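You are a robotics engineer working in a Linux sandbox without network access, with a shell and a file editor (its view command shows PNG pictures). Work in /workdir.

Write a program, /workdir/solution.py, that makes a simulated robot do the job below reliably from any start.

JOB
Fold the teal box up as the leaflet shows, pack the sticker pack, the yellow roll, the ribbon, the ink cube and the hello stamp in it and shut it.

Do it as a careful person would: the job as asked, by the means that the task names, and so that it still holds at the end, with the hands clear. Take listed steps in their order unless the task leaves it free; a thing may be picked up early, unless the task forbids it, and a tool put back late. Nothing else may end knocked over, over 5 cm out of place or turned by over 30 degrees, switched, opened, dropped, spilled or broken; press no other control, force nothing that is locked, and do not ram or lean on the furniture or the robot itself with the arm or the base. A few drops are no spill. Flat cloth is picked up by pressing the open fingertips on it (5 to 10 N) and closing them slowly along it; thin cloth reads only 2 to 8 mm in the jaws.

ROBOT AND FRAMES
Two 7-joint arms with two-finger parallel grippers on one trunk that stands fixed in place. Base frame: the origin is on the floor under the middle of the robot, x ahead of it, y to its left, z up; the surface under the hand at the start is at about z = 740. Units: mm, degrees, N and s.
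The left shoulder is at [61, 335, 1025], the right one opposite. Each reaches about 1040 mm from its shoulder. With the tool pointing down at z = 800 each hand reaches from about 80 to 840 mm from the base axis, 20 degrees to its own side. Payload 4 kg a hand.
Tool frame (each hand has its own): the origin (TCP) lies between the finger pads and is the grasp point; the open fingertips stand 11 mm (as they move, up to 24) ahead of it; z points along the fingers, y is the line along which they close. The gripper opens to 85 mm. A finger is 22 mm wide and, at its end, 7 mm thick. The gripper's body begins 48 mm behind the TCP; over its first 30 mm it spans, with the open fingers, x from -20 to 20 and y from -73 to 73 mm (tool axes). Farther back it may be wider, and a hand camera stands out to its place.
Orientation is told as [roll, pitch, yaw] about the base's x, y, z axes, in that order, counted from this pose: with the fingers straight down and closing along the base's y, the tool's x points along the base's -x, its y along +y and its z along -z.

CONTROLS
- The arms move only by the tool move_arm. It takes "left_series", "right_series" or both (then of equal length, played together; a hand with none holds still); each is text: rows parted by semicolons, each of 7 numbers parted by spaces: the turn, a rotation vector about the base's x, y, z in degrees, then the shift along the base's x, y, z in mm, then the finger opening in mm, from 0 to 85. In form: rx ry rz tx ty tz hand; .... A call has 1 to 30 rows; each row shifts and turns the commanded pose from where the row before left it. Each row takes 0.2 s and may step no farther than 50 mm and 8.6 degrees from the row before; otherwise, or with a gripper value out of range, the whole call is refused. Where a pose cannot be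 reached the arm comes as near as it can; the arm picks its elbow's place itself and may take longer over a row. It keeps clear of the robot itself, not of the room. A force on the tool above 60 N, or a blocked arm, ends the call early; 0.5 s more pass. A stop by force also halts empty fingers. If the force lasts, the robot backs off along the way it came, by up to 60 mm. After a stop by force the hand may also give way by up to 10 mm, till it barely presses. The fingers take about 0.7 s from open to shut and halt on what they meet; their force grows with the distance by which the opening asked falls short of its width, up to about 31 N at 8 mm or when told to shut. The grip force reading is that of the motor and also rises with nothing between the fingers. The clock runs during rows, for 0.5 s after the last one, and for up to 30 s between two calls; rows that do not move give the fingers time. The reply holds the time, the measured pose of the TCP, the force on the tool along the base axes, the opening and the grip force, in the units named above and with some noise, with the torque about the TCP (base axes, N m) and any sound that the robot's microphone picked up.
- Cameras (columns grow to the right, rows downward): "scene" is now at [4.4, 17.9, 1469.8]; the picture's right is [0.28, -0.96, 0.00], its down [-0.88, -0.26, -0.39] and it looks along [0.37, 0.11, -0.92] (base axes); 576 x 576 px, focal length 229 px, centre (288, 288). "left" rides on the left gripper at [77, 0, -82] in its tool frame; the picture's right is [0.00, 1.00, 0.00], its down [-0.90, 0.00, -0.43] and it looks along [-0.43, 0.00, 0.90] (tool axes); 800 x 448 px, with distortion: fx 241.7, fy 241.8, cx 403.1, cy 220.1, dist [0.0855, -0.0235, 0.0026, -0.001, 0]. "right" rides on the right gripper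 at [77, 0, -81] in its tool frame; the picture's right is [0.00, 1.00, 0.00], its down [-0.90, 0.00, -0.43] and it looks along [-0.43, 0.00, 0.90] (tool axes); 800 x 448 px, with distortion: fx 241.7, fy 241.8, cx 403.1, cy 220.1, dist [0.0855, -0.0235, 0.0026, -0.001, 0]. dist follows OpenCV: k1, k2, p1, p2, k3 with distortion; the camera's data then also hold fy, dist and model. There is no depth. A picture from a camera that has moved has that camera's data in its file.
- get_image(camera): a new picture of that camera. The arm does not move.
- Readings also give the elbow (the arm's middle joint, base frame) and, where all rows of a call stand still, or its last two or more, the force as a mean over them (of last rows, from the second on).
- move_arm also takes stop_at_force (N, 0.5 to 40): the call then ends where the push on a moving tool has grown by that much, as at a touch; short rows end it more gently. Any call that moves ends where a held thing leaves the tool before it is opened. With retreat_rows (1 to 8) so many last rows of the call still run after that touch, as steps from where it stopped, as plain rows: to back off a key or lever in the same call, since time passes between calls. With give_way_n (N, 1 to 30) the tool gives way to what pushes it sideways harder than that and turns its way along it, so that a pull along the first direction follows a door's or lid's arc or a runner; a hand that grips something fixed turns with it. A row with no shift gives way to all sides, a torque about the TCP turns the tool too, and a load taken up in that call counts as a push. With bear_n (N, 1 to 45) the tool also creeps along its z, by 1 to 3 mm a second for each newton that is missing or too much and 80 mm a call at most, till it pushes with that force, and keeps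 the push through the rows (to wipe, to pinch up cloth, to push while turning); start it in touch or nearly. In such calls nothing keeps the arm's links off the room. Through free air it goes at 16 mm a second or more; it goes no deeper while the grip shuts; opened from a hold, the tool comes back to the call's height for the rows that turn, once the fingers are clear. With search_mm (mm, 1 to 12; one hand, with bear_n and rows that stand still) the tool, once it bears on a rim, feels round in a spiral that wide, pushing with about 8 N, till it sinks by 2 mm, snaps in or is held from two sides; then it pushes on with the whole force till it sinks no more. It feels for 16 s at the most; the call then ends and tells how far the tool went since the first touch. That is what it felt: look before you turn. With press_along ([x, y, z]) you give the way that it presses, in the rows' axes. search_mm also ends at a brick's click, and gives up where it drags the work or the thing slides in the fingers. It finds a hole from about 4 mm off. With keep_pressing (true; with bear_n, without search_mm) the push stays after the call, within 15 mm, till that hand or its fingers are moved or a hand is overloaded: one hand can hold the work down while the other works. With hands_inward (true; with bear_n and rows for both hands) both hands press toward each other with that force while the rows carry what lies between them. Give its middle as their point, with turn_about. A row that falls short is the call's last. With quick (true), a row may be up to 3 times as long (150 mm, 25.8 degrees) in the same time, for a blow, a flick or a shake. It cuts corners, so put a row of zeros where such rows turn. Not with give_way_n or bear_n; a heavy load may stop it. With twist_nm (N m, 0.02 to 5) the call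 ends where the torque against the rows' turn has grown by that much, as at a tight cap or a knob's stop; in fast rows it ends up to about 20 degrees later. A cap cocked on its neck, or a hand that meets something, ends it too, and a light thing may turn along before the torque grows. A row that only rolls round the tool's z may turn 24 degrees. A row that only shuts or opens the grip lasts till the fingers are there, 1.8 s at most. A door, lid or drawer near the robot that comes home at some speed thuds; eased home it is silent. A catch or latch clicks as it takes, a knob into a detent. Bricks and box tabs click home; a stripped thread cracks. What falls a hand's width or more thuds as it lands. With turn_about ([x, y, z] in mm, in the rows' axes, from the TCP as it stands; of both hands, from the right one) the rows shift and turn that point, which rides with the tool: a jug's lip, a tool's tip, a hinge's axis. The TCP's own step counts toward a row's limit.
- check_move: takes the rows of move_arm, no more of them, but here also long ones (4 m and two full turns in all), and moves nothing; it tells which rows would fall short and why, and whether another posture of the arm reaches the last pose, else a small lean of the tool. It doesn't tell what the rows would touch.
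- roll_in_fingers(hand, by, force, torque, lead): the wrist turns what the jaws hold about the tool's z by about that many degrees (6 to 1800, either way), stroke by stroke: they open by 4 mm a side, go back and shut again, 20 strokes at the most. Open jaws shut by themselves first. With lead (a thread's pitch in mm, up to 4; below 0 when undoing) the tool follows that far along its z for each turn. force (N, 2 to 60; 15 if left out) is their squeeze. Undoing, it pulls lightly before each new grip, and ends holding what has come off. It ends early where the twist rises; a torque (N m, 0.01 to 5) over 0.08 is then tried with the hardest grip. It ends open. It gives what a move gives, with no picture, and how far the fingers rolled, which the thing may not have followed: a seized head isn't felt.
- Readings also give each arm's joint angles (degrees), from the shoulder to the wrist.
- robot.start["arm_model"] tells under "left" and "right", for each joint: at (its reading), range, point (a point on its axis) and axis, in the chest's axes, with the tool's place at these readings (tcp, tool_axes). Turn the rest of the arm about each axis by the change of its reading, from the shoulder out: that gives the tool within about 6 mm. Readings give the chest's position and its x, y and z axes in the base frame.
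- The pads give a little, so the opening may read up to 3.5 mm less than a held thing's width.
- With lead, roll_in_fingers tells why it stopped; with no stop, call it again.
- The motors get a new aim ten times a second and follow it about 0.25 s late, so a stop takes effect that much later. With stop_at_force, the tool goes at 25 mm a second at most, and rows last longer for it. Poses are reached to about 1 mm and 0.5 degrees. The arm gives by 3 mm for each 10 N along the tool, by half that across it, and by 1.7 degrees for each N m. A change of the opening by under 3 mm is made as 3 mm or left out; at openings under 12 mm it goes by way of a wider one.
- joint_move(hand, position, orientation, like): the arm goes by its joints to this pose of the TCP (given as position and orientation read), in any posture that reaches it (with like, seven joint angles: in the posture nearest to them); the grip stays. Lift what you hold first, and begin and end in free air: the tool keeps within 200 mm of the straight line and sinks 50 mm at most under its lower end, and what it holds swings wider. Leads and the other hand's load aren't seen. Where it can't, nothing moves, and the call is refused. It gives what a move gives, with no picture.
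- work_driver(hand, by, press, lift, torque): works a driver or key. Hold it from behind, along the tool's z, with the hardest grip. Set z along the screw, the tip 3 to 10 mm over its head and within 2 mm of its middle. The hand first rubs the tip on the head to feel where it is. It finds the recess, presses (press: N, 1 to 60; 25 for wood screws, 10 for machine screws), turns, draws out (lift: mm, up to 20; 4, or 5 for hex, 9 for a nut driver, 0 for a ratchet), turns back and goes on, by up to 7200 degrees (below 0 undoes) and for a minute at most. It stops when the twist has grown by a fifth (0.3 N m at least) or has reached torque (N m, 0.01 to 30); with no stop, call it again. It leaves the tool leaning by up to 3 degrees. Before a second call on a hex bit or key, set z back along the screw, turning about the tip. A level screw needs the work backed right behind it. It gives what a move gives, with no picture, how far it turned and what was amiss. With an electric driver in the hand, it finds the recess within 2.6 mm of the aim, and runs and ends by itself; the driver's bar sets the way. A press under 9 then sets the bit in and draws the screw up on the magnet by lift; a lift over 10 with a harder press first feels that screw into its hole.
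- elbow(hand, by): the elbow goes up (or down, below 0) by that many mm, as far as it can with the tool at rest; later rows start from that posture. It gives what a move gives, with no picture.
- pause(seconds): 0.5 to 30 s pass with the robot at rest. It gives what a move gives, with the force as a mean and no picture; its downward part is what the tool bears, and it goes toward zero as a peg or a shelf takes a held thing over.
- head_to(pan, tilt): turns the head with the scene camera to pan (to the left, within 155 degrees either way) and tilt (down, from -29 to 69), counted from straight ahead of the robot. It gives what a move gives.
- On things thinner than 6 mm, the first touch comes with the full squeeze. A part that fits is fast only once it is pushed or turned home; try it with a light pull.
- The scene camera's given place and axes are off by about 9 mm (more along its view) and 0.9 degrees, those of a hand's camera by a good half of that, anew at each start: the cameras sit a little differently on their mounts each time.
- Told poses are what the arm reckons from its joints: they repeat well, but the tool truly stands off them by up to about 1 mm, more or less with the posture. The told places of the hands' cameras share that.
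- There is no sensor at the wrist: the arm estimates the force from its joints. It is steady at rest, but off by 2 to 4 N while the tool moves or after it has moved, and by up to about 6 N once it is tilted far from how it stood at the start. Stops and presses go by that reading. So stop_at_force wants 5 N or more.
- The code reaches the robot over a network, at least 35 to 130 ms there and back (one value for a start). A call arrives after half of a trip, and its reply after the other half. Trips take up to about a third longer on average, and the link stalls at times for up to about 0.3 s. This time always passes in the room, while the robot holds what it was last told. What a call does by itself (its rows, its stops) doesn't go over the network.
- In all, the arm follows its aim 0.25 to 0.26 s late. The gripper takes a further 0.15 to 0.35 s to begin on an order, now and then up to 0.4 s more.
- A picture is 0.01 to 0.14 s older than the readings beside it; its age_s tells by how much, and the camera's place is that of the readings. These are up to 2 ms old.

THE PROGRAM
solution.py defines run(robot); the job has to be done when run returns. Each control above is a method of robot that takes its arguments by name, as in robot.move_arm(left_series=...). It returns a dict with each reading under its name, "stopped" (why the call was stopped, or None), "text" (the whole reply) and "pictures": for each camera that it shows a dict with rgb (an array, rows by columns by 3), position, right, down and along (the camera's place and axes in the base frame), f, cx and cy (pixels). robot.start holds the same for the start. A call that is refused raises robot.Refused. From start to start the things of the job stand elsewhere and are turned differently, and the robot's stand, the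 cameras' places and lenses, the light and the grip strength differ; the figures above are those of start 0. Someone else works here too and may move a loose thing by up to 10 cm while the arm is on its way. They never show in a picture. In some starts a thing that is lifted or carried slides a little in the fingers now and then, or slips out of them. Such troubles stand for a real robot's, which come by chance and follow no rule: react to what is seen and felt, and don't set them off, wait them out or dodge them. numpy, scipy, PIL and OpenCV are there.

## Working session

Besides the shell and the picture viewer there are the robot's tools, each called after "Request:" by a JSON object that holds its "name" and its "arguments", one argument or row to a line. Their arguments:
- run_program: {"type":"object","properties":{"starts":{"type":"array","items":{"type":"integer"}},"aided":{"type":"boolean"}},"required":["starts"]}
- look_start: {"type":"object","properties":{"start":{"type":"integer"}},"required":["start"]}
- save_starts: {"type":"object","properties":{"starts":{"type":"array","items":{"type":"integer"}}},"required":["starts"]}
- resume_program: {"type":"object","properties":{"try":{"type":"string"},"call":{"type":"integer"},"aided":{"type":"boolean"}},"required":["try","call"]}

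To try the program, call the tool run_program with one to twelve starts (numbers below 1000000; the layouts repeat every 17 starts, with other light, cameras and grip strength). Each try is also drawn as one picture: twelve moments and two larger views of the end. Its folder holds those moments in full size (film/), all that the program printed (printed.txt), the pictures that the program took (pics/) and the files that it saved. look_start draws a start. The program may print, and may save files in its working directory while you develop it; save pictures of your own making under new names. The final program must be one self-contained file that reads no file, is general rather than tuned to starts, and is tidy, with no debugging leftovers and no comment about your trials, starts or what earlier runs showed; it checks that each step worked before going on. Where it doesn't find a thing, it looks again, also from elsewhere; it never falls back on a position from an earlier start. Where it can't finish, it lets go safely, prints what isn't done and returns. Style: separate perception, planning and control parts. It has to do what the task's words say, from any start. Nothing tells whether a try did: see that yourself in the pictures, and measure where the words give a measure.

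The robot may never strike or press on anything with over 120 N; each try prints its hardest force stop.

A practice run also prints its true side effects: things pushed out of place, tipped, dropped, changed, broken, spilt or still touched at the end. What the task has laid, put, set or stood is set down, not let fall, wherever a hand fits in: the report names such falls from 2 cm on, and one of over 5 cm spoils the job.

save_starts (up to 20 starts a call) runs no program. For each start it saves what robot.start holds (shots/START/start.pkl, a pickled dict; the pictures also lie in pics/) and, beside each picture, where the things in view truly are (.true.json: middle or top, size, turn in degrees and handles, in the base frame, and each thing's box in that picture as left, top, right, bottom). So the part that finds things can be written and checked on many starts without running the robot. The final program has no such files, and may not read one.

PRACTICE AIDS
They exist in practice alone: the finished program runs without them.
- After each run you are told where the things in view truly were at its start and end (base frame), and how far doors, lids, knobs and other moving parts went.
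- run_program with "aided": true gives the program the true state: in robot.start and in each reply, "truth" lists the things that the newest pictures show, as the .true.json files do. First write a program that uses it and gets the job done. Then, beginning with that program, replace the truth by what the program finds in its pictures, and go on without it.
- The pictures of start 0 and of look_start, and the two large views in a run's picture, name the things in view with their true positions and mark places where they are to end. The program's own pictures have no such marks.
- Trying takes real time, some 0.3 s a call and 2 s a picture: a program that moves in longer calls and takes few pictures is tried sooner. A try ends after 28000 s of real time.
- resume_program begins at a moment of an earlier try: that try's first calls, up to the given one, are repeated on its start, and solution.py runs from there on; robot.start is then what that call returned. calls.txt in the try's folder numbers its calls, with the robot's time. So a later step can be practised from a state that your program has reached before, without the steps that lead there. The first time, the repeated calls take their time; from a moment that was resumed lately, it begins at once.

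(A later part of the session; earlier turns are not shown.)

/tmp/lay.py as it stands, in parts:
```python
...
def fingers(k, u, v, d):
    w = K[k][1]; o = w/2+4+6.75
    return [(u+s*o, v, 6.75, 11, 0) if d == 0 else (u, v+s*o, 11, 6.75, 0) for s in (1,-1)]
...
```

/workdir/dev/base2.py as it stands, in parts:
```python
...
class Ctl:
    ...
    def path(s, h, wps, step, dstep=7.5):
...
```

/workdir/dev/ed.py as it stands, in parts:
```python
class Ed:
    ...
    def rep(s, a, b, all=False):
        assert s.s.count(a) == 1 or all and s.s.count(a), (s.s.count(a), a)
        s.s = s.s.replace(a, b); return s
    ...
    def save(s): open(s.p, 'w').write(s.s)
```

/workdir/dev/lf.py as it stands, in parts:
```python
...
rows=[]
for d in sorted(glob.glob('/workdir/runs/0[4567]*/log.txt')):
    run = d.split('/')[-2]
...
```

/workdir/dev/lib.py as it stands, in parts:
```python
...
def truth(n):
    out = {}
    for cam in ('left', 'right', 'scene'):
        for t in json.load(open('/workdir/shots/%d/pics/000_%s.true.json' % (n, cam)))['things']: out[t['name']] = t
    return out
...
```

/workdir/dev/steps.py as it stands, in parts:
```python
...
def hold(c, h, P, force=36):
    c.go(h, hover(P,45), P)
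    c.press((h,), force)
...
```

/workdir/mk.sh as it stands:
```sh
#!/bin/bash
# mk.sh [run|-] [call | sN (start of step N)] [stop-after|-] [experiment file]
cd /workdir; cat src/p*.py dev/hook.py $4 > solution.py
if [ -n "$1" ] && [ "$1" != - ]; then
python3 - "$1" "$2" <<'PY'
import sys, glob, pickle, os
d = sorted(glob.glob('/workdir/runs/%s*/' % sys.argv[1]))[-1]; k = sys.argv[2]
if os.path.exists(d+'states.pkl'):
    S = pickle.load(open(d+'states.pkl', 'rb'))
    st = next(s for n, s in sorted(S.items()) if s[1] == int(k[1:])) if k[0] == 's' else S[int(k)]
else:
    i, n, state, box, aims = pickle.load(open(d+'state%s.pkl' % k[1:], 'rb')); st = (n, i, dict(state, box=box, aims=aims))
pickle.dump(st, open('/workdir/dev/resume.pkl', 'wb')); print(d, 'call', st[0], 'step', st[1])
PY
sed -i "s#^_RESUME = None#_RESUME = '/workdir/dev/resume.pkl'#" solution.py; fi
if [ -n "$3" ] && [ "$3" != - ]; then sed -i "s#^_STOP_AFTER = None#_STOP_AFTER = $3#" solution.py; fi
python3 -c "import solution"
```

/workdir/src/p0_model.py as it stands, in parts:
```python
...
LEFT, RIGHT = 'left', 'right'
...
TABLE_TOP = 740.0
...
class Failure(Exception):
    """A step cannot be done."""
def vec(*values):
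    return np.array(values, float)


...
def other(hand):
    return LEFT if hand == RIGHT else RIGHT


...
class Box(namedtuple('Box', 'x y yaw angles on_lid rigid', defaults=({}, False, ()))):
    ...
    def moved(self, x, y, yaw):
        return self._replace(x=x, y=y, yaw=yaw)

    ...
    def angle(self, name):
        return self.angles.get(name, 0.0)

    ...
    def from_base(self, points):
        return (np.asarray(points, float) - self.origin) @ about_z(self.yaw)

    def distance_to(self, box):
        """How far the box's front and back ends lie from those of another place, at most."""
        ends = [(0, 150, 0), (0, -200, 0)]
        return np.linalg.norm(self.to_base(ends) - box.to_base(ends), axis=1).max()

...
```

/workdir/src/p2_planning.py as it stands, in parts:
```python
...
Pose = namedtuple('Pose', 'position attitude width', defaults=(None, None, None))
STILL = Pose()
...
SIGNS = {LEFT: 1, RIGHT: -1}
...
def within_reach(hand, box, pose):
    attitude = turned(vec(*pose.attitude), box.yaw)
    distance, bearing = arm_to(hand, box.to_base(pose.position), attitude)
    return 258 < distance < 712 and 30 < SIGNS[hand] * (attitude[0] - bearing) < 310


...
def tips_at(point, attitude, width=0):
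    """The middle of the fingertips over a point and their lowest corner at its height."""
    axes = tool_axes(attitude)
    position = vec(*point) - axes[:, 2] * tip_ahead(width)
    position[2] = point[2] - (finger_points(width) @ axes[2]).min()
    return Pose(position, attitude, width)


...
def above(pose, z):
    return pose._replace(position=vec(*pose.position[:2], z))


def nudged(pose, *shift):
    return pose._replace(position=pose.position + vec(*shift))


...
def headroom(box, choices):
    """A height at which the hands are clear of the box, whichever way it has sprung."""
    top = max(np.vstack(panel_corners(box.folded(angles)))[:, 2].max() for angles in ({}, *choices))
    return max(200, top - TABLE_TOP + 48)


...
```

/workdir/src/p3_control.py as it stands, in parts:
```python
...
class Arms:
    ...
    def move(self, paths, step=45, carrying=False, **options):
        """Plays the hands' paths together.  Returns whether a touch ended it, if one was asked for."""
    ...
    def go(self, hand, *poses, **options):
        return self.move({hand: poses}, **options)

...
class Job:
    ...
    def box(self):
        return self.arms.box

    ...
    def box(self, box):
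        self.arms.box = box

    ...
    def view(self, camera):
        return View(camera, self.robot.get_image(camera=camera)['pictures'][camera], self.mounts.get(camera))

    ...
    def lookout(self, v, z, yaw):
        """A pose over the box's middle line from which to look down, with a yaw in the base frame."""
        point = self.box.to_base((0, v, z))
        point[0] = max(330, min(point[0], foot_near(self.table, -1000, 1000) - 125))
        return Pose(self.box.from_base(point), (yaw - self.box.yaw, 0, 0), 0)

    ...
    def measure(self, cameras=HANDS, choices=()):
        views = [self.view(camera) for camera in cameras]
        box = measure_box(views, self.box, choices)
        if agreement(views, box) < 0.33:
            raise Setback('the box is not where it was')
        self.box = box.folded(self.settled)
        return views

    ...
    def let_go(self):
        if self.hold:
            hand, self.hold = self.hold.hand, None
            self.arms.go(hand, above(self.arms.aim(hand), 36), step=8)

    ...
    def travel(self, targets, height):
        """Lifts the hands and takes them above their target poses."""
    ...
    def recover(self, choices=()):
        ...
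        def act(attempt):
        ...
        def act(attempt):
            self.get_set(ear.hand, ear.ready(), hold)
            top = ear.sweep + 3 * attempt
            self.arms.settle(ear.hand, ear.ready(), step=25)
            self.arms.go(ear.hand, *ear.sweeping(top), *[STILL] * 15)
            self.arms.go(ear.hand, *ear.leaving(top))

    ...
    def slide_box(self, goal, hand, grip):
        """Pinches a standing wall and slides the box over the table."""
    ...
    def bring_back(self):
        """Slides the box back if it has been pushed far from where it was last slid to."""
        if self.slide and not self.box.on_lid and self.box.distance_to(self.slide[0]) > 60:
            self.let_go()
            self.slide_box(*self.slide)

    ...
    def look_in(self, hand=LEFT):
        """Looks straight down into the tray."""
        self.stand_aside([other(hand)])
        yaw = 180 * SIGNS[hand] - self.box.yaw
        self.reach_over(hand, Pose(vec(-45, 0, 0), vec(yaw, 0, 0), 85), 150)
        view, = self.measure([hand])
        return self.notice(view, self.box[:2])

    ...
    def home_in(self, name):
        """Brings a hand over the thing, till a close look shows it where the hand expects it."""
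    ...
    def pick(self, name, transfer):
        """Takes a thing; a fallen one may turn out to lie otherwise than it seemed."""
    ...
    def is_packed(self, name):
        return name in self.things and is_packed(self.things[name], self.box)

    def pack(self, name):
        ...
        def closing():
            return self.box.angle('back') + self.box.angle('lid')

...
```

```bash
cd /workdir; grep -H "held thing left" runs/0[5-8]*/log.txt | grep -E " (place|fly) " | sed 's/runs\///; s/\/log.txt//; s/  */ /g; s/near side.*inner=[0-9.]*//' | cut -c1-170 | tail -30; echo; echo "place stops:"; grep -H -E " place [0-9]+ .*stopped in row" runs/0[5-8]*/log.txt | sed 's/runs\///; s/\/log.txt//; s/  */ /g; s/near side.*inner=[0-9.]*//' | cut -c1-140 | tail -20; grep -h "does not go down" runs/*/log.txt | wc -l
```

```text
055_start54:320 t693 . place 1701 l [124. 324. 69.] F[ 1. 0. -1.] w19.3 r [ -78. -327. 261.] F[-0. -1. 1.] w0.0 front=89.4 rim=81.1 inner=97.9 stopped in row 3 (left hand
057_start17:341 t779 . fly 1276 l [-38. 278. 68.] F[-0. -0. 0.] w19.2 r [ -43. -321. 259.] F[ 1. 0. -0.] w0.0 front=89.4 rim=80.5 inner=98.5 stopped in row 14 (left hand)
057_start23:356 t802 . place 1756 l [-51. -38. 60.] F[-1. 0. 0.] w24.0 r [ -84. -321. 259.] F[ 1. -0. -0.] w0.0 front=89.5 rim=78.8 inner=100.1 stopped in row 3 (left han
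065_start34:293 t685 . fly 1357 l [ 30. 189. 68.] F[ 0. -1. 1.] w35.7 r [ -38. -324. 260.] F[-2. -1. 1.] w0.0 front=89.4 rim=79.9 inner=99.0 stopped in row 10 (left hand)
068_start57:331 t733 . place 1888 l [ 72. 148. 86.] F[-0. -0. 1.] w30.4 r [ -97. -319. 260.] F[1. 0. 0.] w0.0 front=89.4 rim=81.3 inner=97.7 stopped in row 4 (left hand):
080_start70:243 t604 . fly 1418 l [ 70. 311. 65.] F[-0. 3. -0.] w41.3 r [ -54. -324. 260.] F[ 0. 1. -1.] w0.0 j50,69  stopped in row 5 (left hand): the held thing left th

place stops:
068_start59:268 t600 . place 1895 l [32. 22. 32.] F[ 1. -2. 2.] w49.5 r [ -54. -326. 259.] F[ 0. 0. -1.] w0.0 front=89.4 rim=86.8 inner=92.2
068_start59:283 t632 . place 1895 l [-14. -38. 35.] F[ 2. -1. 2.] w46.5 r [ -53. -327. 259.] F[-0. -0. -0.] w0.0 front=89.4 rim=86.8 inner=9
068_start71:312 t673 . place 1895 l [-45. 42. 35.] F[-0. -1. 2.] w32.8 r [ -80. -325. 260.] F[ 2. -1. 1.] w0.0 front=89.4 rim=81.8 inner=97.
068_start71:327 t704 . place 1895 l [ 46. -33. 35.] F[1. 0. 2.] w30.5 r [ -81. -324. 260.] F[ 2. -2. 1.] w0.0 front=89.4 rim=81.8 inner=97.2
076_start52:385 t902 . place 1934 l [-16. -42. 35.] F[ 1. -1. 1.] w46.7 r [ -58. -319. 260.] F[3. 0. 0.] w0.0 j82,67  stopped in row 6 (left
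076_start52:415 t961 . place 1934 l [-45. 44. 35.] F[1. 0. 2.] w32.7 r [ -55. -318. 260.] F[ 3. -0. -1.] w0.0 j72,67  stopped in row 6 (left
080_start60:283 t760 . place 1948 l [32. 22. 32.] F[0. 1. 1.] w49.2 r [ 1. -314. 259.] F[-3. 4. -0.] w0.0 j69,68  stopped in row 6 (left han
080_start60:328 t853 . place 1948 l [-45. 43. 34.] F[1. 1. 1.] w32.9 r [ 2. -313. 259.] F[-2. 2. -1.] w0.0 j58,68  stopped in row 6 (left ha
080_start61:305 t787 . place 1948 l [31. 22. 32.] F[1. 2. 3.] w49.3 r [ -76. -324. 260.] F[0. 1. 0.] w0.0 j80,66  stopped in row 6 (left han
080_start61:365 t914 . place 1948 l [ 47. -34. 35.] F[1. 2. 1.] w29.9 r [ -76. -325. 260.] F[ 1. -0. 0.] w0.0 j74,66  stopped in row 6 (left
080_start63:294 t762 . place 1948 l [-16. -41. 35.] F[1. 0. 1.] w46.4 r [ -54. -330. 260.] F[-1. 1. -0.] w0.0 j74,69  stopped in row 6 (left
080_start63:324 t821 . place 1948 l [-46. 44. 35.] F[-2. 1. 2.] w32.8 r [ -54. -328. 260.] F[-2. 0. -2.] w0.0 j57,69  stopped in row 6 (left
080_start64:324 t841 . place 1948 l [-14. -38. 39.] F[ 0. -1. 2.] w46.4 r [ -52. -321. 260.] F[-1. 2. -0.] w0.0 j73,66  stopped in row 6 (le
080_start64:369 t929 . place 1948 l [ 45. -32. 35.] F[ 1. -0. 4.] w30.0 r [ -53. -319. 260.] F[-0. 1. -1.] w0.0 j73,66  stopped in row 6 (le
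080_start65:292 t763 . place 1948 l [32. 22. 33.] F[-1. 1. 5.] w49.3 r [ -91. -326. 260.] F[ 1. -2. -0.] w0.0 j71,67  stopped in row 6 (left
080_start65:322 t828 . place 1948 l [-46. -1. 34.] F[-2. 3. 3.] w41.9 r [ -90. -326. 260.] F[-0. 0. -2.] w0.0 j64,67  stopped in row 6 (left
080_start65:337 t854 . place 1948 l [-44. 44. 35.] F[-0. 0. 2.] w32.6 r [ -90. -326. 260.] F[-1. -1. -0.] w0.0 j59,67  stopped in row 6 (lef
080_start67:298 t717 . place 1948 l [-44. 42. 35.] F[-0. 0. 2.] w33.3 r [ -41. -331. 259.] F[-1. -1. 2.] w0.0 j56,66  stopped in row 6 (left
080_start67:313 t747 . place 1948 l [ 47. -35. 36.] F[-1. -0. 1.] w30.1 r [ -42. -331. 259.] F[-3. -0. 1.] w0.0 j60,66  stopped in row 6 (le
080_start68:315 t748 . place 1948 l [-28. 797. 261.] F[-3. -1. 2.] w52.5 r [ 46. -42. 34.] F[-1. -0. 2.] w30.5 j67,40  stopped in row 6 (rig
0
```

```bash
cd /workdir; cat src/p1_perception.py
```

```text
# ======================================================================================
# Perception
# ======================================================================================

class View:
    """A picture with its camera.  `mount` corrects the told camera: turn, shift, edge bleed."""

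    def __init__(self, camera, picture, mount=None):
        self.camera = camera
        self.rgb = np.asarray(picture['rgb'], np.float32)
        self.told_position = vec(*picture['position'])
        axes = np.array([picture['right'], picture['down'], picture['along']], float).T
        self.told_axes = Rotation.from_matrix(axes).as_matrix()
        self.focal = vec(picture['f'], picture.get('fy') or picture['f'])
        self.centre = vec(picture['cx'], picture['cy'])
        dist = picture.get('dist')
        self.dist = np.zeros(5) if dist is None else vec(*dist)
        self.set_mount(np.zeros(7) if mount is None else mount)

    def set_mount(self, mount):
        self.axes = self.told_axes @ rotation(mount[:3])
        self.position = self.told_position + self.told_axes @ mount[3:6]
        self.bleed = mount[6]

    def project(self, points):
        """Pixels of points; those out of the lens's field land far outside the picture."""
        local = (np.asarray(points, float) - self.position) @ self.axes
        depth = np.maximum(local[..., 2], 1e-3)
        x, y = local[..., 0] / depth, local[..., 1] / depth
        r2 = np.minimum(x * x + y * y, 3.6)
        k1, k2, p1, p2, k3 = self.dist
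        radial = 1 + r2 * (k1 + r2 * (k2 + r2 * k3))
        bent = np.stack([x * radial + 2 * p1 * x * y + p2 * (r2 + 2 * x * x),
                         y * radial + 2 * p2 * x * y + p1 * (r2 + 2 * y * y)], -1)
        return np.where(r2[..., None] < 3.6, self.centre + self.focal * bent, -1e4)

    def rays(self, pixels):
        matrix = np.array([[self.focal[0], 0, self.centre[0]], [0, self.focal[1], self.centre[1]], [0, 0, 1]])
        flat = cv2.undistortPoints(np.asarray(pixels, float).reshape(-1, 1, 2), matrix, self.dist)[:, 0]
        return np.c_[flat, np.ones(len(flat))] @ self.axes.T

    def on_plane(self, pixels, z):
        rays = self.rays(pixels)
        return self.position + rays * ((z - self.position[2]) / np.minimum(rays[:, 2], -1e-3))[:, None]

    def shows(self, pixels, margin=2):
        size = vec(*self.rgb.shape[1::-1])
        return ((pixels >= margin) & (pixels <= size - 1 - margin)).all(-1)

    def colours(self, pixels):
        pixels = np.asarray(pixels, np.float32)
        grid = pixels.reshape(-1, pixels.shape[-2], 2)
        found = cv2.remap(self.rgb, grid[..., 0], grid[..., 1], cv2.INTER_LINEAR)
        return found.reshape(*pixels.shape[:-1], 3)


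class Plan:
    """A view redrawn on a level plane, its rows along the base's x and its columns along y."""

    def __init__(self, view, corner, size, z, step):
        self.view, self.corner, self.z, self.step = view, vec(*corner), z, step
        self.x, self.y = np.meshgrid(*(c + np.arange(0.0, s, step) for c, s in zip(corner, size)), indexing='ij')
        self.rgb = view.colours(view.project(np.stack([self.x, self.y, np.full_like(self.x, z)], -1)))

    def place(self, cells):
        """The x and y of OpenCV points (column, row)."""
        return self.corner + self.step * np.asarray(cells, float)[..., ::-1]

    def flatten(self, points):
        """The x and y at which the plan shows these points."""
        eye = self.view.position
        return (eye + (points - eye) * ((self.z - eye[2]) / np.minimum(points[:, 2] - eye[2], -20))[:, None])[:, :2]

    def shadow_of(self, points):
        """The cells that the convex body with these corners covers."""
        cells = np.round(8 * (self.flatten(points) - self.corner)[:, ::-1] / self.step).astype(np.int32)
        return cv2.fillConvexPoly(np.zeros(self.x.shape, np.uint8), cv2.convexHull(cells), 1, shift=3) > 0

    def disc(self, diameter):
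        cells = 2 * int(diameter / self.step / 2) + 1
        return cv2.getStructuringElement(cv2.MORPH_ELLIPSE, (cells, cells))

    def morph(self, mask, operation, diameter):
        return cv2.morphologyEx(mask.astype(np.uint8), operation, self.disc(diameter)) > 0

    def against_table(self, sample):
        """The colours divided by that of the bare table nearby, which fills most of `sample`."""
        table = np.median(self.rgb[sample], 0) + 1
        for blur in (90, 35):
            bare = is_table((self.rgb + 1) / table, 1.3).astype(np.float32)[..., None] * sample[..., None]
            size = (max(8, self.rgb.shape[1] // 4), max(8, self.rgb.shape[0] // 4))
            sums = cv2.resize(np.dstack([(self.rgb + 1) * bare + 1e-3 * table, bare + 1e-3]).astype(np.float32),
                              size, interpolation=cv2.INTER_AREA)
            sums = cv2.resize(cv2.GaussianBlur(sums, (0, 0), blur / self.step / 4), self.rgb.shape[1::-1])
            table = sums[..., :3] / sums[..., 3:]
        return cv2.GaussianBlur(((self.rgb + 1) / table).astype(np.float32), (0, 0), 0.7)


def is_teal(rgb):
    r, g, b = np.moveaxis(rgb, -1, 0)
    return (g - r > 0.14 * (g + r) + 3) & (b > 0.62 * g) & (b < 1.3 * g)


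def is_black(rgb):
    return (rgb.max(-1) < 48) & ~is_teal(rgb)


def is_table(ratio, brightest=1.2):
    """For colours relative to the table's: grey, from its own brightness down to a shadow's."""
    grey = ratio.max(-1) < 1.14 * ratio.min(-1)
    return grey & (ratio.mean(-1) > 0.6) & (ratio.mean(-1) < brightest)


def _outline_samples(step=4.0):
    """Points along each panel's outline: panel, place, outward direction, whether it is cut."""
    rows = []
    for index, (name, panel) in enumerate(PANELS.items()):
        corners = np.array(panel.outline, float)
        for a, b in zip(corners, np.roll(corners, -1, 0)):
            length = np.linalg.norm(b - a)
            along = (b - a) / length
            out = vec(along[1], -along[0])
            for s in np.arange(3, length - 2, step):
                beyond = a + s * along + 0.5 * out
                cut = not any(cv2.pointPolygonTest(np.float32(p.outline), tuple(beyond), False) >= 0
                              for p in PANELS.values())
                rows.append((index, *(a + s * along), *out, cut))
    rows = np.array(rows)
    flat = np.zeros((len(rows), 1))
    return rows[:, 0].astype(int), np.c_[rows[:, 1:3], flat], np.c_[rows[:, 3:5], flat], rows[:, 5] > 0


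EDGE_PANEL, EDGE_PLACE, EDGE_OUT, EDGE_CUT = _outline_samples()


def placed(frames, panels, points):
    """Points of the flat blank at their places on the folded box."""
    return np.einsum('nij,nj->ni', frames[0][panels], points) + frames[1][panels]


def first_hits(frames, eye, points):
    """For the rays from eye through points: the share of the way at which they first meet card."""
    nearest = np.full(len(points), np.inf)
    for panel, turn, shift in zip(PANELS.values(), *frames):
        start, rays = (eye - shift) @ turn, (points - eye) @ turn
        corners = np.array(panel.outline, float)
        sides = np.roll(corners, -1, 0) - corners
        for face in (0, CARD):
            share = (face - start[2]) / np.where(np.abs(rays[:, 2]) < 1e-9, 1e-9, rays[:, 2])
            offset = (start[:2] + rays[:, :2] * share[:, None])[:, None] - corners
            inside = (sides[:, 0] * offset[..., 1] - sides[:, 1] * offset[..., 0] >= 0).all(1)
            nearest = np.where(inside & (share > 0), np.minimum(nearest, share), nearest)
    return nearest


class Edges(namedtuple('Edges', 'view panels places pixels normals')):
    """Points on the box's edges: their places on the blank and in a view, and their outward way."""

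    def only(self, chosen):
        return Edges(self.view, *(part[chosen] for part in self[1:]))


def expected_edges(view, box):
    """The places where the view should show a teal face end at a cut or against the room."""
    frames = box.frames()
    turns = frames[0][EDGE_PANEL]
    sight = view.position - placed(frames, EDGE_PANEL, EDGE_PLACE + vec(0, 0, CARD / 2))
    distance = np.linalg.norm(sight, axis=1)
    sight = np.einsum('nij,ni->nj', turns, sight) / distance[:, None]
    places = EDGE_PLACE + np.outer(sight[:, 2] > 0, vec(0, 0, CARD))
    points = placed(frames, EDGE_PANEL, places)
    pixels = view.project(points)
    along = np.cross(vec(0, 0, 1), EDGE_OUT)
    tangents = view.project(placed(frames, EDGE_PANEL, places + along)) - pixels
    cut_width = CARD * (sight * EDGE_OUT).sum(1) * EDGE_CUT * view.focal[0] / distance
    across = np.outer(np.sign(sight[:, 2]) * (cut_width > 0), vec(0, 0, -1))
    outward = view.project(placed(frames, EDGE_PANEL, places + EDGE_OUT + across)) - pixels
    normals = tangents[:, ::-1] * vec(1, -1) / np.maximum(np.linalg.norm(tangents, axis=1), 1e-9)[:, None]
    normals *= np.sign((normals * outward).sum(1))[:, None]
    keep = view.shows(pixels, 5) & ((np.abs(sight[:, 2]) > 0.12) | (cut_width > 1.5))
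    keep &= (1 - first_hits(frames, view.position, points)) * distance < 2
    index = np.flatnonzero(keep)
    if len(index):
        beside = view.position + view.rays(pixels[index] + 3 * normals[index])
        open_air = np.isinf(first_hits(frames, view.position, beside))
        index = index[open_air | (cut_width[index] > 1.5)]
    return Edges(view, EDGE_PANEL[index], places[index], pixels[index], normals[index])


def seen_edges(edges, reach):
    """The edges moved, by up to `reach` pixels, to where teal does end in the picture."""
    if not len(edges.pixels):
        return edges
    offsets = np.arange(-reach - 7, reach + 7.1, 0.5)
    pixels = edges.pixels[:, None] + offsets[:, None] * edges.normals[:, None]
    rgb = edges.view.colours(pixels)
    level = cv2.GaussianBlur(rgb[..., 1] - rgb[..., 0], (5, 1), 1.0)

    def shifted(values, by):
        return np.roll(values, -by, 1)

    drop = shifted(level, -2) - shifted(level, 2)
    teal, black = is_teal(rgb), is_black(rgb)
    good = (drop >= shifted(drop, -1)) & (drop > shifted(drop, 1)) & (np.abs(offsets) <= reach)
    good &= shifted(teal, -4) & shifted(teal, -7) & edges.view.shows(pixels, 4)
    good &= np.minimum(shifted(level, 3), shifted(level, 5)) < 0.35 * shifted(level, -5)
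    good &= (drop > 0.35 * shifted(level, -5)) & ~(shifted(black, 8) & shifted(black, 13))
    best = np.where(good, np.abs(offsets), np.inf).argmin(1)
    rows = np.flatnonzero(good.any(1))
    before, peak, after = (drop[rows, best[rows] + k] for k in (-1, 0, 1))
    offset = offsets[best[rows]] + 0.25 * (after - before) / np.maximum(2 * peak - before - after, 1e-6)
    return Edges(edges.view, edges.panels[rows], edges.places[rows],
                 edges.pixels[rows] + offset[:, None] * edges.normals[rows], edges.normals[rows])


def edge_misses(found, box):
    frames = box.frames()
    return np.concatenate([((e.view.project(placed(frames, e.panels, e.places)) - e.pixels) * e.normals).sum(1)
                           + e.view.bleed for e in found])


def robust_step(misses, values, start, spreads, scale):
    """One Gauss-Newton step on misses(values), held near `start` by the spreads."""
    now = misses(values)
    slopes = np.array([(misses(values + 0.02 * unit) - now) / 0.02 for unit in np.eye(len(values))]).T
    weights = 1 / (1 + (now / scale) ** 2) ** 2 / (2 * scale) ** 2
    normal = slopes.T @ (slopes * weights[:, None]) + np.diag(spreads ** -2.0)
    return values - np.linalg.solve(normal, slopes.T @ (weights * now) + (values - start) / spreads ** 2)


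def fit_edges(views, build, spreads, reaches, unsure=()):
    """The values, about zero, for which the box build(values) best matches the views' edges.

    The edges of the panels named in `unsure` are left out.
    """
    values = start = np.zeros(len(spreads))
    sure = np.array([name not in unsure for name in PANELS])
    for reach in reaches:
        box, found = build(values), []
        for view in views:
            edges = expected_edges(view, box)
            found.append(seen_edges(edges.only(sure[edges.panels]), reach))
        for _ in range(2):
            values = robust_step(lambda v: edge_misses(found, build(v)), values, start,
                                 vec(*spreads), max(0.6, reach / 3))
    return values


def calibrate(views, box):
    """The place of the flat blank and the mounts of the views' cameras, fitted together."""
    cameras = sorted({view.camera for view in views})

    def mounts(values):
        return {camera: values[3 + 7 * i:10 + 7 * i] for i, camera in enumerate(cameras)}

    def build(values):
        for view in views:
            view.set_mount(mounts(values)[view.camera])
        return box.moved(*(vec(*box[:3]) + values[:3]))

    spreads = [20, 20, 4]
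    for camera in cameras:
        spreads += [0.8, 0.8, 0.8, 6, 6, 9, 0.2] if camera == 'scene' else [0.6, 0.6, 0.6, 4, 4, 6, 0.3]
    values = fit_edges(views, build, spreads, (36, 26, 18, 12, 8, 5, 3, 2, 2))
    return build(values), mounts(values)


def edge_counts(views, box, reach=2):
    """How many of the box's edge points the views show in place, and how many they should."""
    found = expected = 0
    for view in views:
        edges = expected_edges(view, box)
        if len(edges.pixels):
            edges = edges.only(~is_black(view.colours(edges.pixels - 2 * edges.normals)))
            found += len(seen_edges(edges, reach).pixels)
            expected += len(edges.pixels)
    return found, expected


def agreement(views, box):
    found, expected = edge_counts(views, box)
    return found / (expected + 15)


def refine_box(views, box, reaches, unsure=()):
    names = [name for name, angle in box.angles.items() if abs(angle) > 2 and name not in (*unsure, *box.rigid)]

    def build(values):
        angles = {name: box.angle(name) + change for name, change in zip(names, values[3:])}
        return box.moved(*(vec(*box[:3]) + values[:3])).folded(angles)

    return build(fit_edges(views, build, [4, 4, 1.5] + [3] * len(names), reaches, unsure))


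def cover_test(view, box, step=10):
    """A function that counts the spots round the box where a model of it and the view's teal disagree."""
    rows, columns = view.rgb.shape[:2]
    pixels = np.mgrid[step // 2:columns:step, step // 2:rows:step].reshape(2, -1).T
    rgb, points = view.colours(pixels), view.on_plane(pixels, TABLE_TOP)
    keep = ~is_black(rgb) & (np.abs(box.from_base(points) + vec(0, 60, 0)) < (260, 380, 1)).all(1)
    points, teal = points[keep], is_teal(rgb[keep])
    return lambda model: np.sum(np.isfinite(first_hits(model.frames(), view.position, points)) != teal)


def measure_box(views, box, choices=()):
    """The box as the views show it; `choices` lists angles that the last step may have left."""
    unsure = set()
    for name, panel in PANELS.items():
        if panel.parent in unsure or choices and all(name in angles for angles in choices):
            unsure.add(name)
    if box.on_lid and 'back' in unsure:
        unsure = set(PANELS) - {'lid', 'flap', 'far wing', 'near wing'}
    box = refine_box(views, box, (12, 7, 4), unsure)
    if not choices:
        return refine_box(views, box, (5, 3, 2))
    tests = [cover_test(view, box) for view in views]

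    def support(candidate, reach=2):
        found, expected = edge_counts(views, candidate, reach)
        return found - 0.35 * expected - sum(test(candidate) for test in tests)

    candidates = sorted([box.folded(angles) for angles in choices], key=lambda b: -support(b, 3))
    return max([refine_box(views, candidate, (5, 3, 2)) for candidate in candidates[:4]], key=support)


def panel_corners(box):
    """The corners of each panel, in the base frame."""
    return [np.c_[panel.outline, np.full(len(panel.outline), CARD)] @ turn.T + shift
            for panel, turn, shift in zip(PANELS.values(), *box.frames())]


def box_shadow(plan, box):
    return np.any([plan.shadow_of(corners) for corners in panel_corners(box)], 0)


def search_box(view, box, yaws):
    """The box, folded as it is, where its shape best covers the teal in the view, or None."""
    plan = Plan(view, (-200, -1200), (1400, 2100), TABLE_TOP + CARD, 5)
    teal = is_teal(plan.rgb).astype(np.float32)
    best, found = 0.5, None
    for yaw in yaws:
        stencil = Plan(view, (box.x - 380, box.y - 380), (760, 760), plan.z, plan.step)
        inside = box_shadow(stencil, box.moved(box.x, box.y, yaw))
        weights = (2.0 * inside - stencil.morph(inside, cv2.MORPH_DILATE, 50)) / inside.sum()
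        _, score, _, cell = cv2.minMaxLoc(cv2.matchTemplate(teal, weights.astype(np.float32), cv2.TM_CCORR))
        if score > best:
            best, found = score, box.moved(*(plan.place(cell) + 380), yaw)
    return found


def seek_box(view, box, choices):
    """The box after it has moved far, folded as before or as some of the choices say, or None."""
    shapes = [box] + [box.folded(angles) for angles in choices[::1 + len(choices) // 8]]
    found = [search_box(view, shape, box.yaw + np.arange(-40, 41, 4)) for shape in shapes]
    found = [refine_box([view], place, (6, 4, 2)) for place in found if place]
    return max(found, key=lambda place: agreement([view], place), default=None)


Table = namedtuple('Table', 'near right leaflets')
LEAFLET_WIDTH, LEAFLET_HEIGHT, LEAFLET_SLOPE = 420, 265, 0.36


def find_table(view, box):
    """The table's near edge (x), its right end (y) and the foot lines of the leaflets on it."""
    plan = Plan(view, (60, -1000), (900, 1700), TABLE_TOP, 2.5)
    card = plan.morph(box_shadow(plan, box), cv2.MORPH_DILATE, 10)
    ratio = plan.against_table((np.abs(plan.x - box.x - 30) < 120) & ~card)
    bare = plan.morph(is_table(ratio, 1.3) & (ratio.mean(-1) > 0.7), cv2.MORPH_OPEN, 10)

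    def end_of(places, start, known, axis):
        share = (bare & known).sum(axis) / np.maximum(known.sum(axis), 1)
        gone = places[(places < start) & (share < 0.4)]
        return gone.max() + plan.step / 2 if len(gone) else places[0]

    near = end_of(plan.x[:, 0], box.x, ~card & (np.abs(plan.y - box.y - 100) < 400), 1)
    right = end_of(plan.y[0], box.y - 290, ~card & (np.abs(plan.x - near - 180) < 160), 0)
    return Table(near, right, find_leaflets(plan, (plan.x > near + 150) & (plan.y > right + 20), ratio))


def find_leaflets(plan, region, ratio):
    """Long straight lines behind which the grey table turns to pale card."""
    def behind(values, by):
        return np.roll(values, -round(by / plan.step), 0)

    light = cv2.GaussianBlur(np.log(plan.rgb.mean(-1) + 1), (0, 0), 1.0)
    rise = behind(light, 2.5) - behind(light, -2.5)
    step = region & (rise >= behind(rise, 2.5)) & (rise > behind(rise, -2.5)) & (rise > 0.04)
    step &= np.maximum(behind(light, 5), behind(light, 15)) > np.maximum(behind(light, -12), behind(light, -22)) + 0.07
    step &= behind(ratio.max(-1) < 1.2 * ratio.min(-1), -15) & behind(ratio.max(-1) < 1.5 * ratio.min(-1), 5)
    points = np.c_[plan.x[step], plan.y[step]]
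    feet = []
    while len(points):
        best = points[:0]
        for slant in np.arange(-25, 25.1, 0.5):
            depth = points @ vec(cosd(slant), sind(slant))
            counts, bins = np.histogram(depth, np.arange(0, 1300, 2.0))
            counts = np.convolve(counts, np.ones(3), 'same')
            line = points[np.abs(depth - bins[counts.argmax()] - 1) < 4]
            line = line[line[:, 1].argsort()]
            ends = np.searchsorted(line[:, 1], line[:, 1] + LEAFLET_WIDTH + 10)
            first = (ends - np.arange(len(line))).argmax()
            best = max(best, line[first:ends[first]], key=len)
        if len(best) * plan.step < 110:
            break
        slope = np.polyfit(best[:, 1], best[:, 0], 1)
        feet.append([vec(np.polyval(slope, y), y) for y in best[[0, -1], 1]])
        hidden = (points[:, 0] > np.polyval(slope, points[:, 1]) - 10) \
            & (np.abs(points[:, 1] - best[[0, -1], 1].mean()) < np.ptp(best[:, 1]) / 2 + 30)
        points = points[~hidden]
    return feet


Kind = namedtuple('Kind', 'length width height round vivid')
KINDS = {
    'ribbon': Kind(42, 42, 18, True, True),
    'ink cube': Kind(33, 33, 19, False, True),
    'yellow roll': Kind(47, 47, 22, True, True),
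    'sticker pack': Kind(70, 50, 16, False, False),
    'hello stamp': Kind(50, 30, 20, False, False),
}
TRAY_MOUTH = [(u, v, 46) for u in (-81, 81) for v in (-75, 72)]
TRAY_SHADE = 1.5


class Thing(namedtuple('Thing', 'name x y z yaw on_side', defaults=(False,))):
    """One of the things to pack; z is the height of its underside, yaw that of its length."""

    @property
    def kind(self):
        kind = KINDS[self.name]
        return kind._replace(width=kind.height, height=kind.width) if self.on_side else kind

    def postures(self):
        """The ways in which it may lie after a fall."""
        kind = KINDS[self.name]
        return [self._replace(on_side=on_side) for on_side in (False, True)[:1 + (kind.width < 40)]]

    def outline(self):
        if self.kind.round:
            turns = np.linspace(0, 2 * np.pi, 32, endpoint=False)
            unit = np.c_[np.cos(turns), np.sin(turns)]
        else:
            unit = np.array([(1, 1), (-1, 1), (-1, -1), (1, -1)])
        return unit * vec(*self.kind[:2]) / 2 @ about_z(self.yaw)[:2, :2].T + vec(self.x, self.y)

    def corners(self):
        return np.array([(*p, self.z + h) for p in self.outline() for h in (0, self.kind.height)])


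def in_tray(point, box):
    return np.abs(box.from_base(point)).max() < 85


def is_part_of(thing, others):
    """Whether what looks like a pale thing may be no more than the label on one of the others."""
    return not thing.kind.vivid and any(cv2.pointPolygonTest(np.float32(other.outline()), thing[1:3], True) > -3
                                        for other in others)


def colour_masks(ratio):
    """For each thing, the cells that have its colour."""
    r, g, b = np.moveaxis(ratio, -1, 0)
    lit = ratio.max(-1) > 0.3
    return {
        'ribbon': lit & (g > 1.3 * r) & (b < 0.72 * g),
        'ink cube': lit & (b > 1.2 * g) & (r > 0.98 * g) & (b > 1.08 * r),
        'yellow roll': lit & (b < 0.55 * g) & (g > 0.72 * r) & (g < 1.2 * r),
        'sticker pack': (r > 1.05) & (r > 0.96 * g) & (r < 1.5 * g) & (b > 0.92 * g),
        'hello stamp': lit & (b > 0.42 * g) & (b < 0.9 * g) & (r > 0.98 * g) & (r < 1.6 * g),
    }


def leaflet_corners(foot):
    back = vec(LEAFLET_SLOPE * LEAFLET_HEIGHT, 0, LEAFLET_HEIGHT)
    return np.array([vec(*end, TABLE_TOP) + offset for end in foot for offset in (0, back, vec(200, 0, 0))])


def patches(plan, mask, least, most):
    """The connected parts of a mask, filled to their hulls, with an area in the range (mm2)."""
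    for contour in cv2.findContours(mask.astype(np.uint8), cv2.RETR_EXTERNAL, cv2.CHAIN_APPROX_NONE)[0]:
        hull = cv2.convexHull(contour)
        if least < cv2.contourArea(hull) * plan.step ** 2 < most:
            yield cv2.fillConvexPoly(np.zeros(mask.shape, np.uint8), hull, 1) > 0


def find_things(view, table, box, around=None, fallen=()):
    """The things to pack that the view shows, on the whole table or in a square `around` a place.

    Those named in `fallen` may lie on their sides.
    """
    if around is None:
        plan = Plan(view, (table.near, table.right), (650, 1400), TABLE_TOP + 18, 2.5)
    else:
        plan = Plan(view, vec(*around) - 190, (380, 380), TABLE_TOP + 18, 2.5 if view.camera == 'scene' else 1.25)
    top = (plan.x > table.near + 4) & (plan.y > table.right + 6) & (plan.rgb.max(-1) > 0)
    for foot in table.leaflets:
        top &= ~plan.morph(plan.shadow_of(leaflet_corners(foot)), cv2.MORPH_DILATE, 16)
    card = is_teal(plan.rgb)
    sample = top & ~card & ~is_black(plan.rgb) & (plan.x < table.near + 420)
    if sample.mean() < 0.02:
        return {}
    ratio = plan.against_table(sample)
    if box.angle('front') > 80:
        ratio[plan.shadow_of(box.to_base(TRAY_MOUTH))] *= TRAY_SHADE
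    colours = colour_masks(ratio)
    grey = (ratio.max(-1) < 1.14 * ratio.min(-1)) & (ratio.mean(-1) < 1.2) & (plan.rgb.min(-1) < 243)
    cool = (ratio[..., 0] < np.minimum(0.93 * ratio[..., 1], 1.3)) & (ratio[..., 2] > 0.8 * ratio[..., 1])
    dark = top & ~card & (ratio.max(-1) < 0.5) & (view.camera == 'scene')
    matter = top & (~grey & ~cool & ~is_black(plan.rgb) & (ratio.max(-1) > 0.3) | colours['ribbon'])
    fringe = plan.morph(np.pad(plan.rgb.max(-1) == 0, 1, constant_values=True), cv2.MORPH_DILATE, 5)[1:-1, 1:-1]
    things = {}
    for name, kind in KINDS.items():
        area, found = kind.length * kind.width, []
        seeds = plan.morph(matter & colours[name] if kind.vivid else matter, cv2.MORPH_CLOSE, 2 * plan.step)
        seeds = plan.morph(seeds, cv2.MORPH_OPEN, 2 * plan.step)
        for patch in patches(plan, seeds, 0.35 * area, 2.6 * area):
            if colours[name][patch].mean() < 0.1 or (patch & fringe).any():
                continue
            body = patch | matter & plan.morph(patch, cv2.MORPH_DILATE, 4 * plan.step * kind.vivid)
            middle = vec(plan.x[patch].mean(), plan.y[patch].mean(), TABLE_TOP)
            inside = in_tray(middle, box)
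            guess = Thing(name, *middle + vec(0, 0, CARD * inside), 0)
            cost, thing = min(fit_silhouette(plan, way, body) for way in (guess.postures() if name in fallen else [guess]))
            crowding = dark[plan.morph(patch, cv2.MORPH_DILATE, 40) & ~patch].mean()
            if cost < 1.2 + 0.6 * plan.step + 1.2 * inside:
                found.append((cost + 20 * crowding, thing))
        if found and min(found)[0] < 6:
            things[name] = min(found)[1]
            matter &= ~plan.morph(plan.shadow_of(things[name].corners()), cv2.MORPH_DILATE, 4 * plan.step)
    return things


def fit_silhouette(plan, guess, mask):
    """The misfit and the thing, placed so that its outline in the plan best matches the mask's.

    The mask may hold the thing's top alone, where its sides lie in deep shade.
    """
    ways = np.array([(cosd(a), sind(a)) for a in range(0, 360, 6)])
    seen = (np.c_[plan.x[mask], plan.y[mask]] @ ways.T).max(0) + plan.step / 2
    slopes = np.c_[ways, np.ones(len(ways))]
    fits = []
    for yaw, top_only in itertools.product([0] if guess.kind.round else np.arange(-90, 90, 1.5), (0, 1)):
        misses = seen - (plan.flatten(guess._replace(yaw=yaw).corners()[top_only::1 + top_only]) @ ways.T).max(0)
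        weights = np.ones(len(ways))
        for _ in range(4):
            shift = np.linalg.lstsq(slopes * weights[:, None], misses * weights, rcond=None)[0]
            left = np.abs(misses - slopes @ shift)
            weights = 1 / np.sqrt(1 + (left / plan.step) ** 2)
        cost = np.minimum(left, 4 * plan.step).mean() + 0.6 * max(0, abs(shift[2]) - plan.step) + 0.4 * top_only
        fits.append((cost, guess._replace(x=guess.x + shift[0], y=guess.y + shift[1], yaw=yaw)))
    return min(fits)


def find_clutter(view, box, table, things):
    """Whatever else is on the table, as points with a guess of its height."""
    plan = Plan(view, (table.near + 12, table.right + 12), (410, 1300), TABLE_TOP, 5)
    known = [leaflet_corners(foot) for foot in table.leaflets] + [thing.corners() for thing in things]
    card = is_teal(plan.rgb) & plan.morph(box_shadow(plan, box), cv2.MORPH_DILATE, 60)
    known = np.any([card, box_shadow(plan, box)] + [plan.shadow_of(corners) for corners in known], 0)
    free = ~plan.morph(known, cv2.MORPH_DILATE, 20)
    clutter = plan.morph(free & ~is_table(plan.against_table(free), 1.5), cv2.MORPH_OPEN, 10)
    points = [np.zeros((0, 3))]
    for patch in patches(plan, clutter, 300, 25000):
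        height = 32 if patch.sum() * plan.step ** 2 < 2500 else 130
        points.append(np.c_[plan.x[patch], plan.y[patch], np.full(patch.sum(), TABLE_TOP + height)][::3])
    return np.vstack(points)
```

```bash
cd /workdir; cat dev/ed.py; cat > /tmp/e.py <<'EOF'
import sys; sys.path.insert(0,'/workdir/dev')
from ed import Ed
e = Ed(2)
e.rep('''def headroom(box, choices):
    """A height at which the hands are clear of the box, whichever way it has sprung."""''','''def headroom(box, choices=(), least=200):
    """A height at which the hands are clear of the box, whichever way it has sprung."""''')
e.rep('''    return max(200, top - TABLE_TOP + 48)''','''    return max(least, top - TABLE_TOP + 48)''')
e.rep('''def sliding_path(box, goal''','''def tray_grip(box):
    """The hand and the pose with which the locked tray is pinched by its front wall."""
    left, right = (tips_at((0, 77.5, 22), (yaw, 0, 0), 35) for yaw in (0, -180))
    return (LEFT, left) if within_reach(LEFT, box, above(left, 105)) else (RIGHT, right)


def sliding_path(box, goal''')
e.rep('''    """Low over the table, then just over the wall."""
    grasp, place = transfer.grasp._replace(width=None), transfer.place._replace(width=None)
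    high = nudged(place, 0, 0, 52)
''','''    """Low over the table, then over the wall, with room for a thing that has slid in the fingers."""
    grasp, place = transfer.grasp._replace(width=None), transfer.place._replace(width=None)
    high = nudged(place, 0, 0, 66)
''')
e.rep('''[above(path[-1], high.position[2]), high]''','''[above(path[-1], high.position[2]), high, nudged(place, 0, 0, 48)]''')
e.save()
e = Ed(3)
e.rep('''        def act(_):
            if self.hold is None or self.hold.hand == hand:
                self.travel({hand: grip, other(hand): self.lookout(-SIGNS[hand] * 170, 0, -SIGNS[hand] * 180)}, 105)
''','''        def act(_):
            height = headroom(self.box, least=150)
            if self.hold is None or self.hold.hand == hand:
                self.travel({hand: grip, other(hand): self.lookout(-SIGNS[hand] * 170, 0, -SIGNS[hand] * 180)}, height)
''')
e.rep('''self.travel({other(hand): watch}, 150)''','''self.travel({other(hand): watch}, height)''')
e.rep('''                self.arms.move({hand: [grip._replace(width=None), STILL], other(hand): [above(watch, 150)]}, step=15)''','''                self.arms.move({hand: [grip._replace(width=None), STILL], other(hand): [above(watch, height)]}, step=15)''')
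e.rep('''        if self.slide and not self.box.on_lid and self.box.distance_to(self.slide[0]) > 60:
            self.let_go()
            self.slide_box(*self.slide)
''','''        if self.slide and not self.box.on_lid and self.box.angle('lid') < 20:
            goal, *grip = self.slide
            if self.box.distance_to(goal) > 60:
                self.let_go()
                self.slide_box(goal, *(tray_grip(self.box) if self.box.rigid else grip))
''')
e.rep('''self.slide_box(goal, LEFT, tips_at((0, 77.5, 22), (0, 0, 0), 35))''','''self.slide_box(goal, *tray_grip(self.box))''')
e.rep('''    def pack(self, name):
        for _ in range(2 * self.TRIES):
            if self.is_packed(name):
                return
            try:
                transfer = self.home_in(name)
                if not self.is_packed(name):
                    self.pick(name, transfer)
                    del self.things[name]
                    self.place()
                self.look_in(transfer.hand)
            except Setback as setback:
                print(f'packing the {name}: {setback}')
                if self.load:
                    self.fallen.add(name)
                self.recover()
                self.look_in()
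        if not self.is_packed(name):
            raise Failure(f'the {name} could not be packed')
''','''    def pack(self, name):
        upset = False
        for _ in range(3 * self.TRIES):
            try:
                if upset:
                    self.bring_back()
                    self.look_in()
                    upset = False
                if self.is_packed(name):
                    return
                transfer = self.home_in(name)
                if not self.is_packed(name):
                    self.pick(name, transfer)
                    del self.things[name]
                    self.place()
                self.look_in(transfer.hand)
            except Setback as setback:
                print(f'packing the {name}: {setback}')
                upset = True
                if self.load:
                    self.fallen.add(name)
                self.recover()
        raise Failure(f'the {name} could not be packed')
''')
e.rep('''            arms, lid = self.arms, max(55, int(closing()) - 90)
            if closing() < 145:''','''            self.bring_back()
            arms, lid = self.arms, max(55, int(closing()) - 90)
            if closing() < 145:''')
e.save()
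EOF
python3 /tmp/e.py
cat > dev/x_slide.py <<'EOF'
_WATCH = ()
def experiment(job, arms):
    def tell():
        job.view(LEFT); t = job.log.truth['hello stamp']; b = job.log.truth['teal box']
        print('tcp', job.box.from_base(arms.reading['left_position']), 'stamp', job.box.from_base(t['centre']), {k: v for k, v in t.items() if k not in ('name', 'centre', 'box')}, 'box', b['centre'], b['yaw'])
    tell()
    arms.aims[LEFT] = arms.aims[LEFT]
    for p in ((30, 300, 68), (35, 175, 68), (35, 175, 86), (38, 140, 86)):
        arms.go(LEFT, Pose(vec(*p)), step=35); tell()
EOF
./mk.sh 080_start69 322 - dev/x_slide.py
```

```text
class Ed:
    def __init__(s, n): s.p = [f for f in __import__('glob').glob('/workdir/src/p%d*.py' % n)][0]; s.s = open(s.p).read()
    def rep(s, a, b, all=False):
        assert s.s.count(a) == 1 or all and s.s.count(a), (s.s.count(a), a)
        s.s = s.s.replace(a, b); return s
    def between(s, a, b, new):
        i = s.s.index(a); j = s.s.index(b, i); s.s = s.s[:i]+new+s.s[j:]; return s
    def save(s): open(s.p, 'w').write(s.s)
/workdir/runs/080_start69/ call 322 step 11
```

Request:
{"name": "resume_program", "arguments": {
  "try": "080_start69",
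  "call": 322,
  "aided": true
}}

```text
start 69: the program ran to its end; ended at 774 s after 9 calls; force stops 0; side effects: order stamp is still touched; picture: runs/081_start69/film.png
truly, at the start (base frame, mm): teal box middle [402.0, -199.0, 741.0], turned 170.0 degrees; sticker pack middle [590.0, 133.0, 748.0], turned -83.0 degrees; teal box inside top [401.0, -201.0, 743.0], turned 170.0 degrees; yellow roll middle [290.0, 123.0, 751.0], turned -173.0 degrees; ribbon middle [481.0, 64.0, 749.0], turned 157.0 degrees; ink cube middle [654.0, 103.0, 749.0], turned 2.0 degrees; hello stamp middle [401.0, 202.0, 750.0], turned -180.0 degrees; black thumb nut middle [500.0, 400.0, 867.0], turned -90.0 degrees; new roller middle [450.0, 280.0, 754.0], turned -90.0 degrees; white drive gear middle [500.0, 400.0, 853.0], turned -90.0 degrees; orange collar middle [500.0, 400.0, 841.0], turned -90.0 degrees; teal box front wall middle [420.0, -97.0, 741.0], turned to -0.0 degrees (shut 90.0, open 0.0); ball bearing middle [500.0, 400.0, 829.0], turned -90.0 degrees; teal box left side middle [509.0, -219.0, 741.0], turned to 0.0 degrees (shut 90.0, open 0.0); teal box wall top middle [425.0, -71.0, 741.0], turned to -0.0 degrees (shut 90.0, open 0.0); brass sleeve middle [500.0, 400.0, 815.0], turned -90.0 degrees
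truly, at the end (base frame, mm): teal box middle [410.0, -233.0, 741.0], turned -176.0 degrees; sticker pack middle [441.0, -209.0, 751.0], turned 4.0 degrees; teal box inside top [411.0, -235.0, 743.0], turned -176.0 degrees; yellow roll middle [396.0, -275.0, 754.0], turned -166.0 degrees; ribbon middle [364.0, -237.0, 752.0], turned 164.0 degrees; ink cube middle [362.0, -193.0, 752.0], turned 4.0 degrees; hello stamp middle [441.0, -90.0, 796.0], turned -179.0 degrees; teal box wall top middle [405.0, -155.0, 787.0], turned to 79.9 degrees (shut 90.0, open 0.0); teal box left front ear middle [463.0, -151.0, 765.0], turned to 89.6 degrees (shut 90.0, open 0.0); teal box front wall middle [404.0, -152.0, 764.0], turned to 89.4 degrees (shut 90.0, open 0.0); teal box inner wall middle [405.0, -159.0, 766.0], turned to 99.0 degrees (shut 90.0, open 0.0); teal box right front ear middle [346.0, -160.0, 765.0], turned to 89.6 degrees (shut 90.0, open 0.0); teal box lid flap middle [428.0, -468.0, 883.0], turned to 54.3 degrees (shut 90.0, open 0.0); teal box left side middle [497.0, -227.0, 764.0], turned to 88.7 degrees (shut 90.0, open 0.0); teal box right side middle [324.0, -240.0, 764.0], turned to 88.7 degrees (shut 90.0, open 0.0); teal box right lid wing middle [341.0, -407.0, 833.0], turned to 90.6 degrees (shut 90.0, open 0.0)
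truly, parts that move: teal box front wall turns from 90 (shut) to 0 (open) degrees: -0 at the start, -0.2 to 90.7 on the way, 89.4 at the end; teal box left side turns from 90 (shut) to 0 (open) degrees: 0 at the start, 0 to 148.9 on the way, 88.7 at the end; teal box wall top turns from 90 (shut) to 0 (open) degrees: -0 at the start, -0 to 98.5 on the way, 79.9 at the end; teal box lid turns from 90 (shut) to 0 (open) degrees: 0 at the start, -0.2 to 1.3 on the way, -0.2 at the end; teal box back wall turns from 90 (shut) to 0 (open) degrees: -0 at the start, -0.1 to 90.9 on the way, 38.8 at the end; teal box inner wall turns from 90 (shut) to 0 (open) degrees: 0 at the start, 0 to 110.3 on the way, 99 at the end; teal box right lid wing turns from 90 (shut) to 0 (open) degrees: 0 at the start, 0 to 160.7 on the way, 90.6 at the end; teal box left lid wing turns from 90 (shut) to 0 (open) degrees: 0 at the start, 0 to 163.6 on the way, 92.3 at the end
tcp [ 21.5 434.7  67.6] stamp [ 25.8 433.7  46. ] {'size': [50.0, 30.0, 20.0], 'yaw': -180.0, 'tilt': 0, 'foot_top_z': [776.0, 796.0]} box [410.0, -233.0, 741.0] -176.0
tcp [ 29.8 299.5  68. ] stamp [ 34.8 298.5  38. ] {'size': [50.0, 30.0, 20.0], 'yaw': -179.0, 'tilt': 1, 'foot_top_z': [767.0, 789.0]} box [410.0, -233.0, 741.0] -176.0
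tcp [ 35.  175.   67.3] stamp [ 39.7 173.7  37. ] {'size': [50.0, 30.0, 20.0], 'yaw': -179.0, 'tilt': 1, 'foot_top_z': [767.0, 788.0]} box [410.0, -233.0, 741.0] -176.0
tcp [ 34.8 175.1  86.6] stamp [ 39.7 173.7  56. ] {'size': [50.0, 30.0, 20.0], 'yaw': -179.0, 'tilt': 1, 'foot_top_z': [786.0, 807.0]} box [410.0, -233.0, 741.0] -176.0
tcp [ 38.2 140.   85.7] stamp [ 42.9 139.4  56. ] {'size': [50.0, 30.0, 20.0], 'yaw': -179.0, 'tilt': 1, 'foot_top_z': [785.0, 806.0]} box [410.0, -233.0, 741.0] -176.0
```

```bash
cd /workdir; cat > /tmp/e.py <<'EOF'
import sys; sys.path.insert(0,'/workdir/dev')
from ed import Ed
e = Ed(2)
e.rep('''[above(path[-1], high.position[2]), high, nudged(place, 0, 0, 48)]''','''[above(path[-1], high.position[2]), high]''')
e.save()
e = Ed(3)
e.rep("transfer.place.position[2] + 9:", "transfer.place.position[2] + 12:")
e.save()
EOF
python3 /tmp/e.py
cat > dev/x_back.py <<'EOF'
_WATCH = ()
def experiment(job, arms):
    job.slide = (job.box.moved(425, -240, 0), LEFT, None)
    job.measure()
    job.bring_back()
    job.look_in()
    return True
EOF
./mk.sh 080_start69 345 - dev/x_back.py
```

```text
/workdir/runs/080_start69/ call 345 step 11
```

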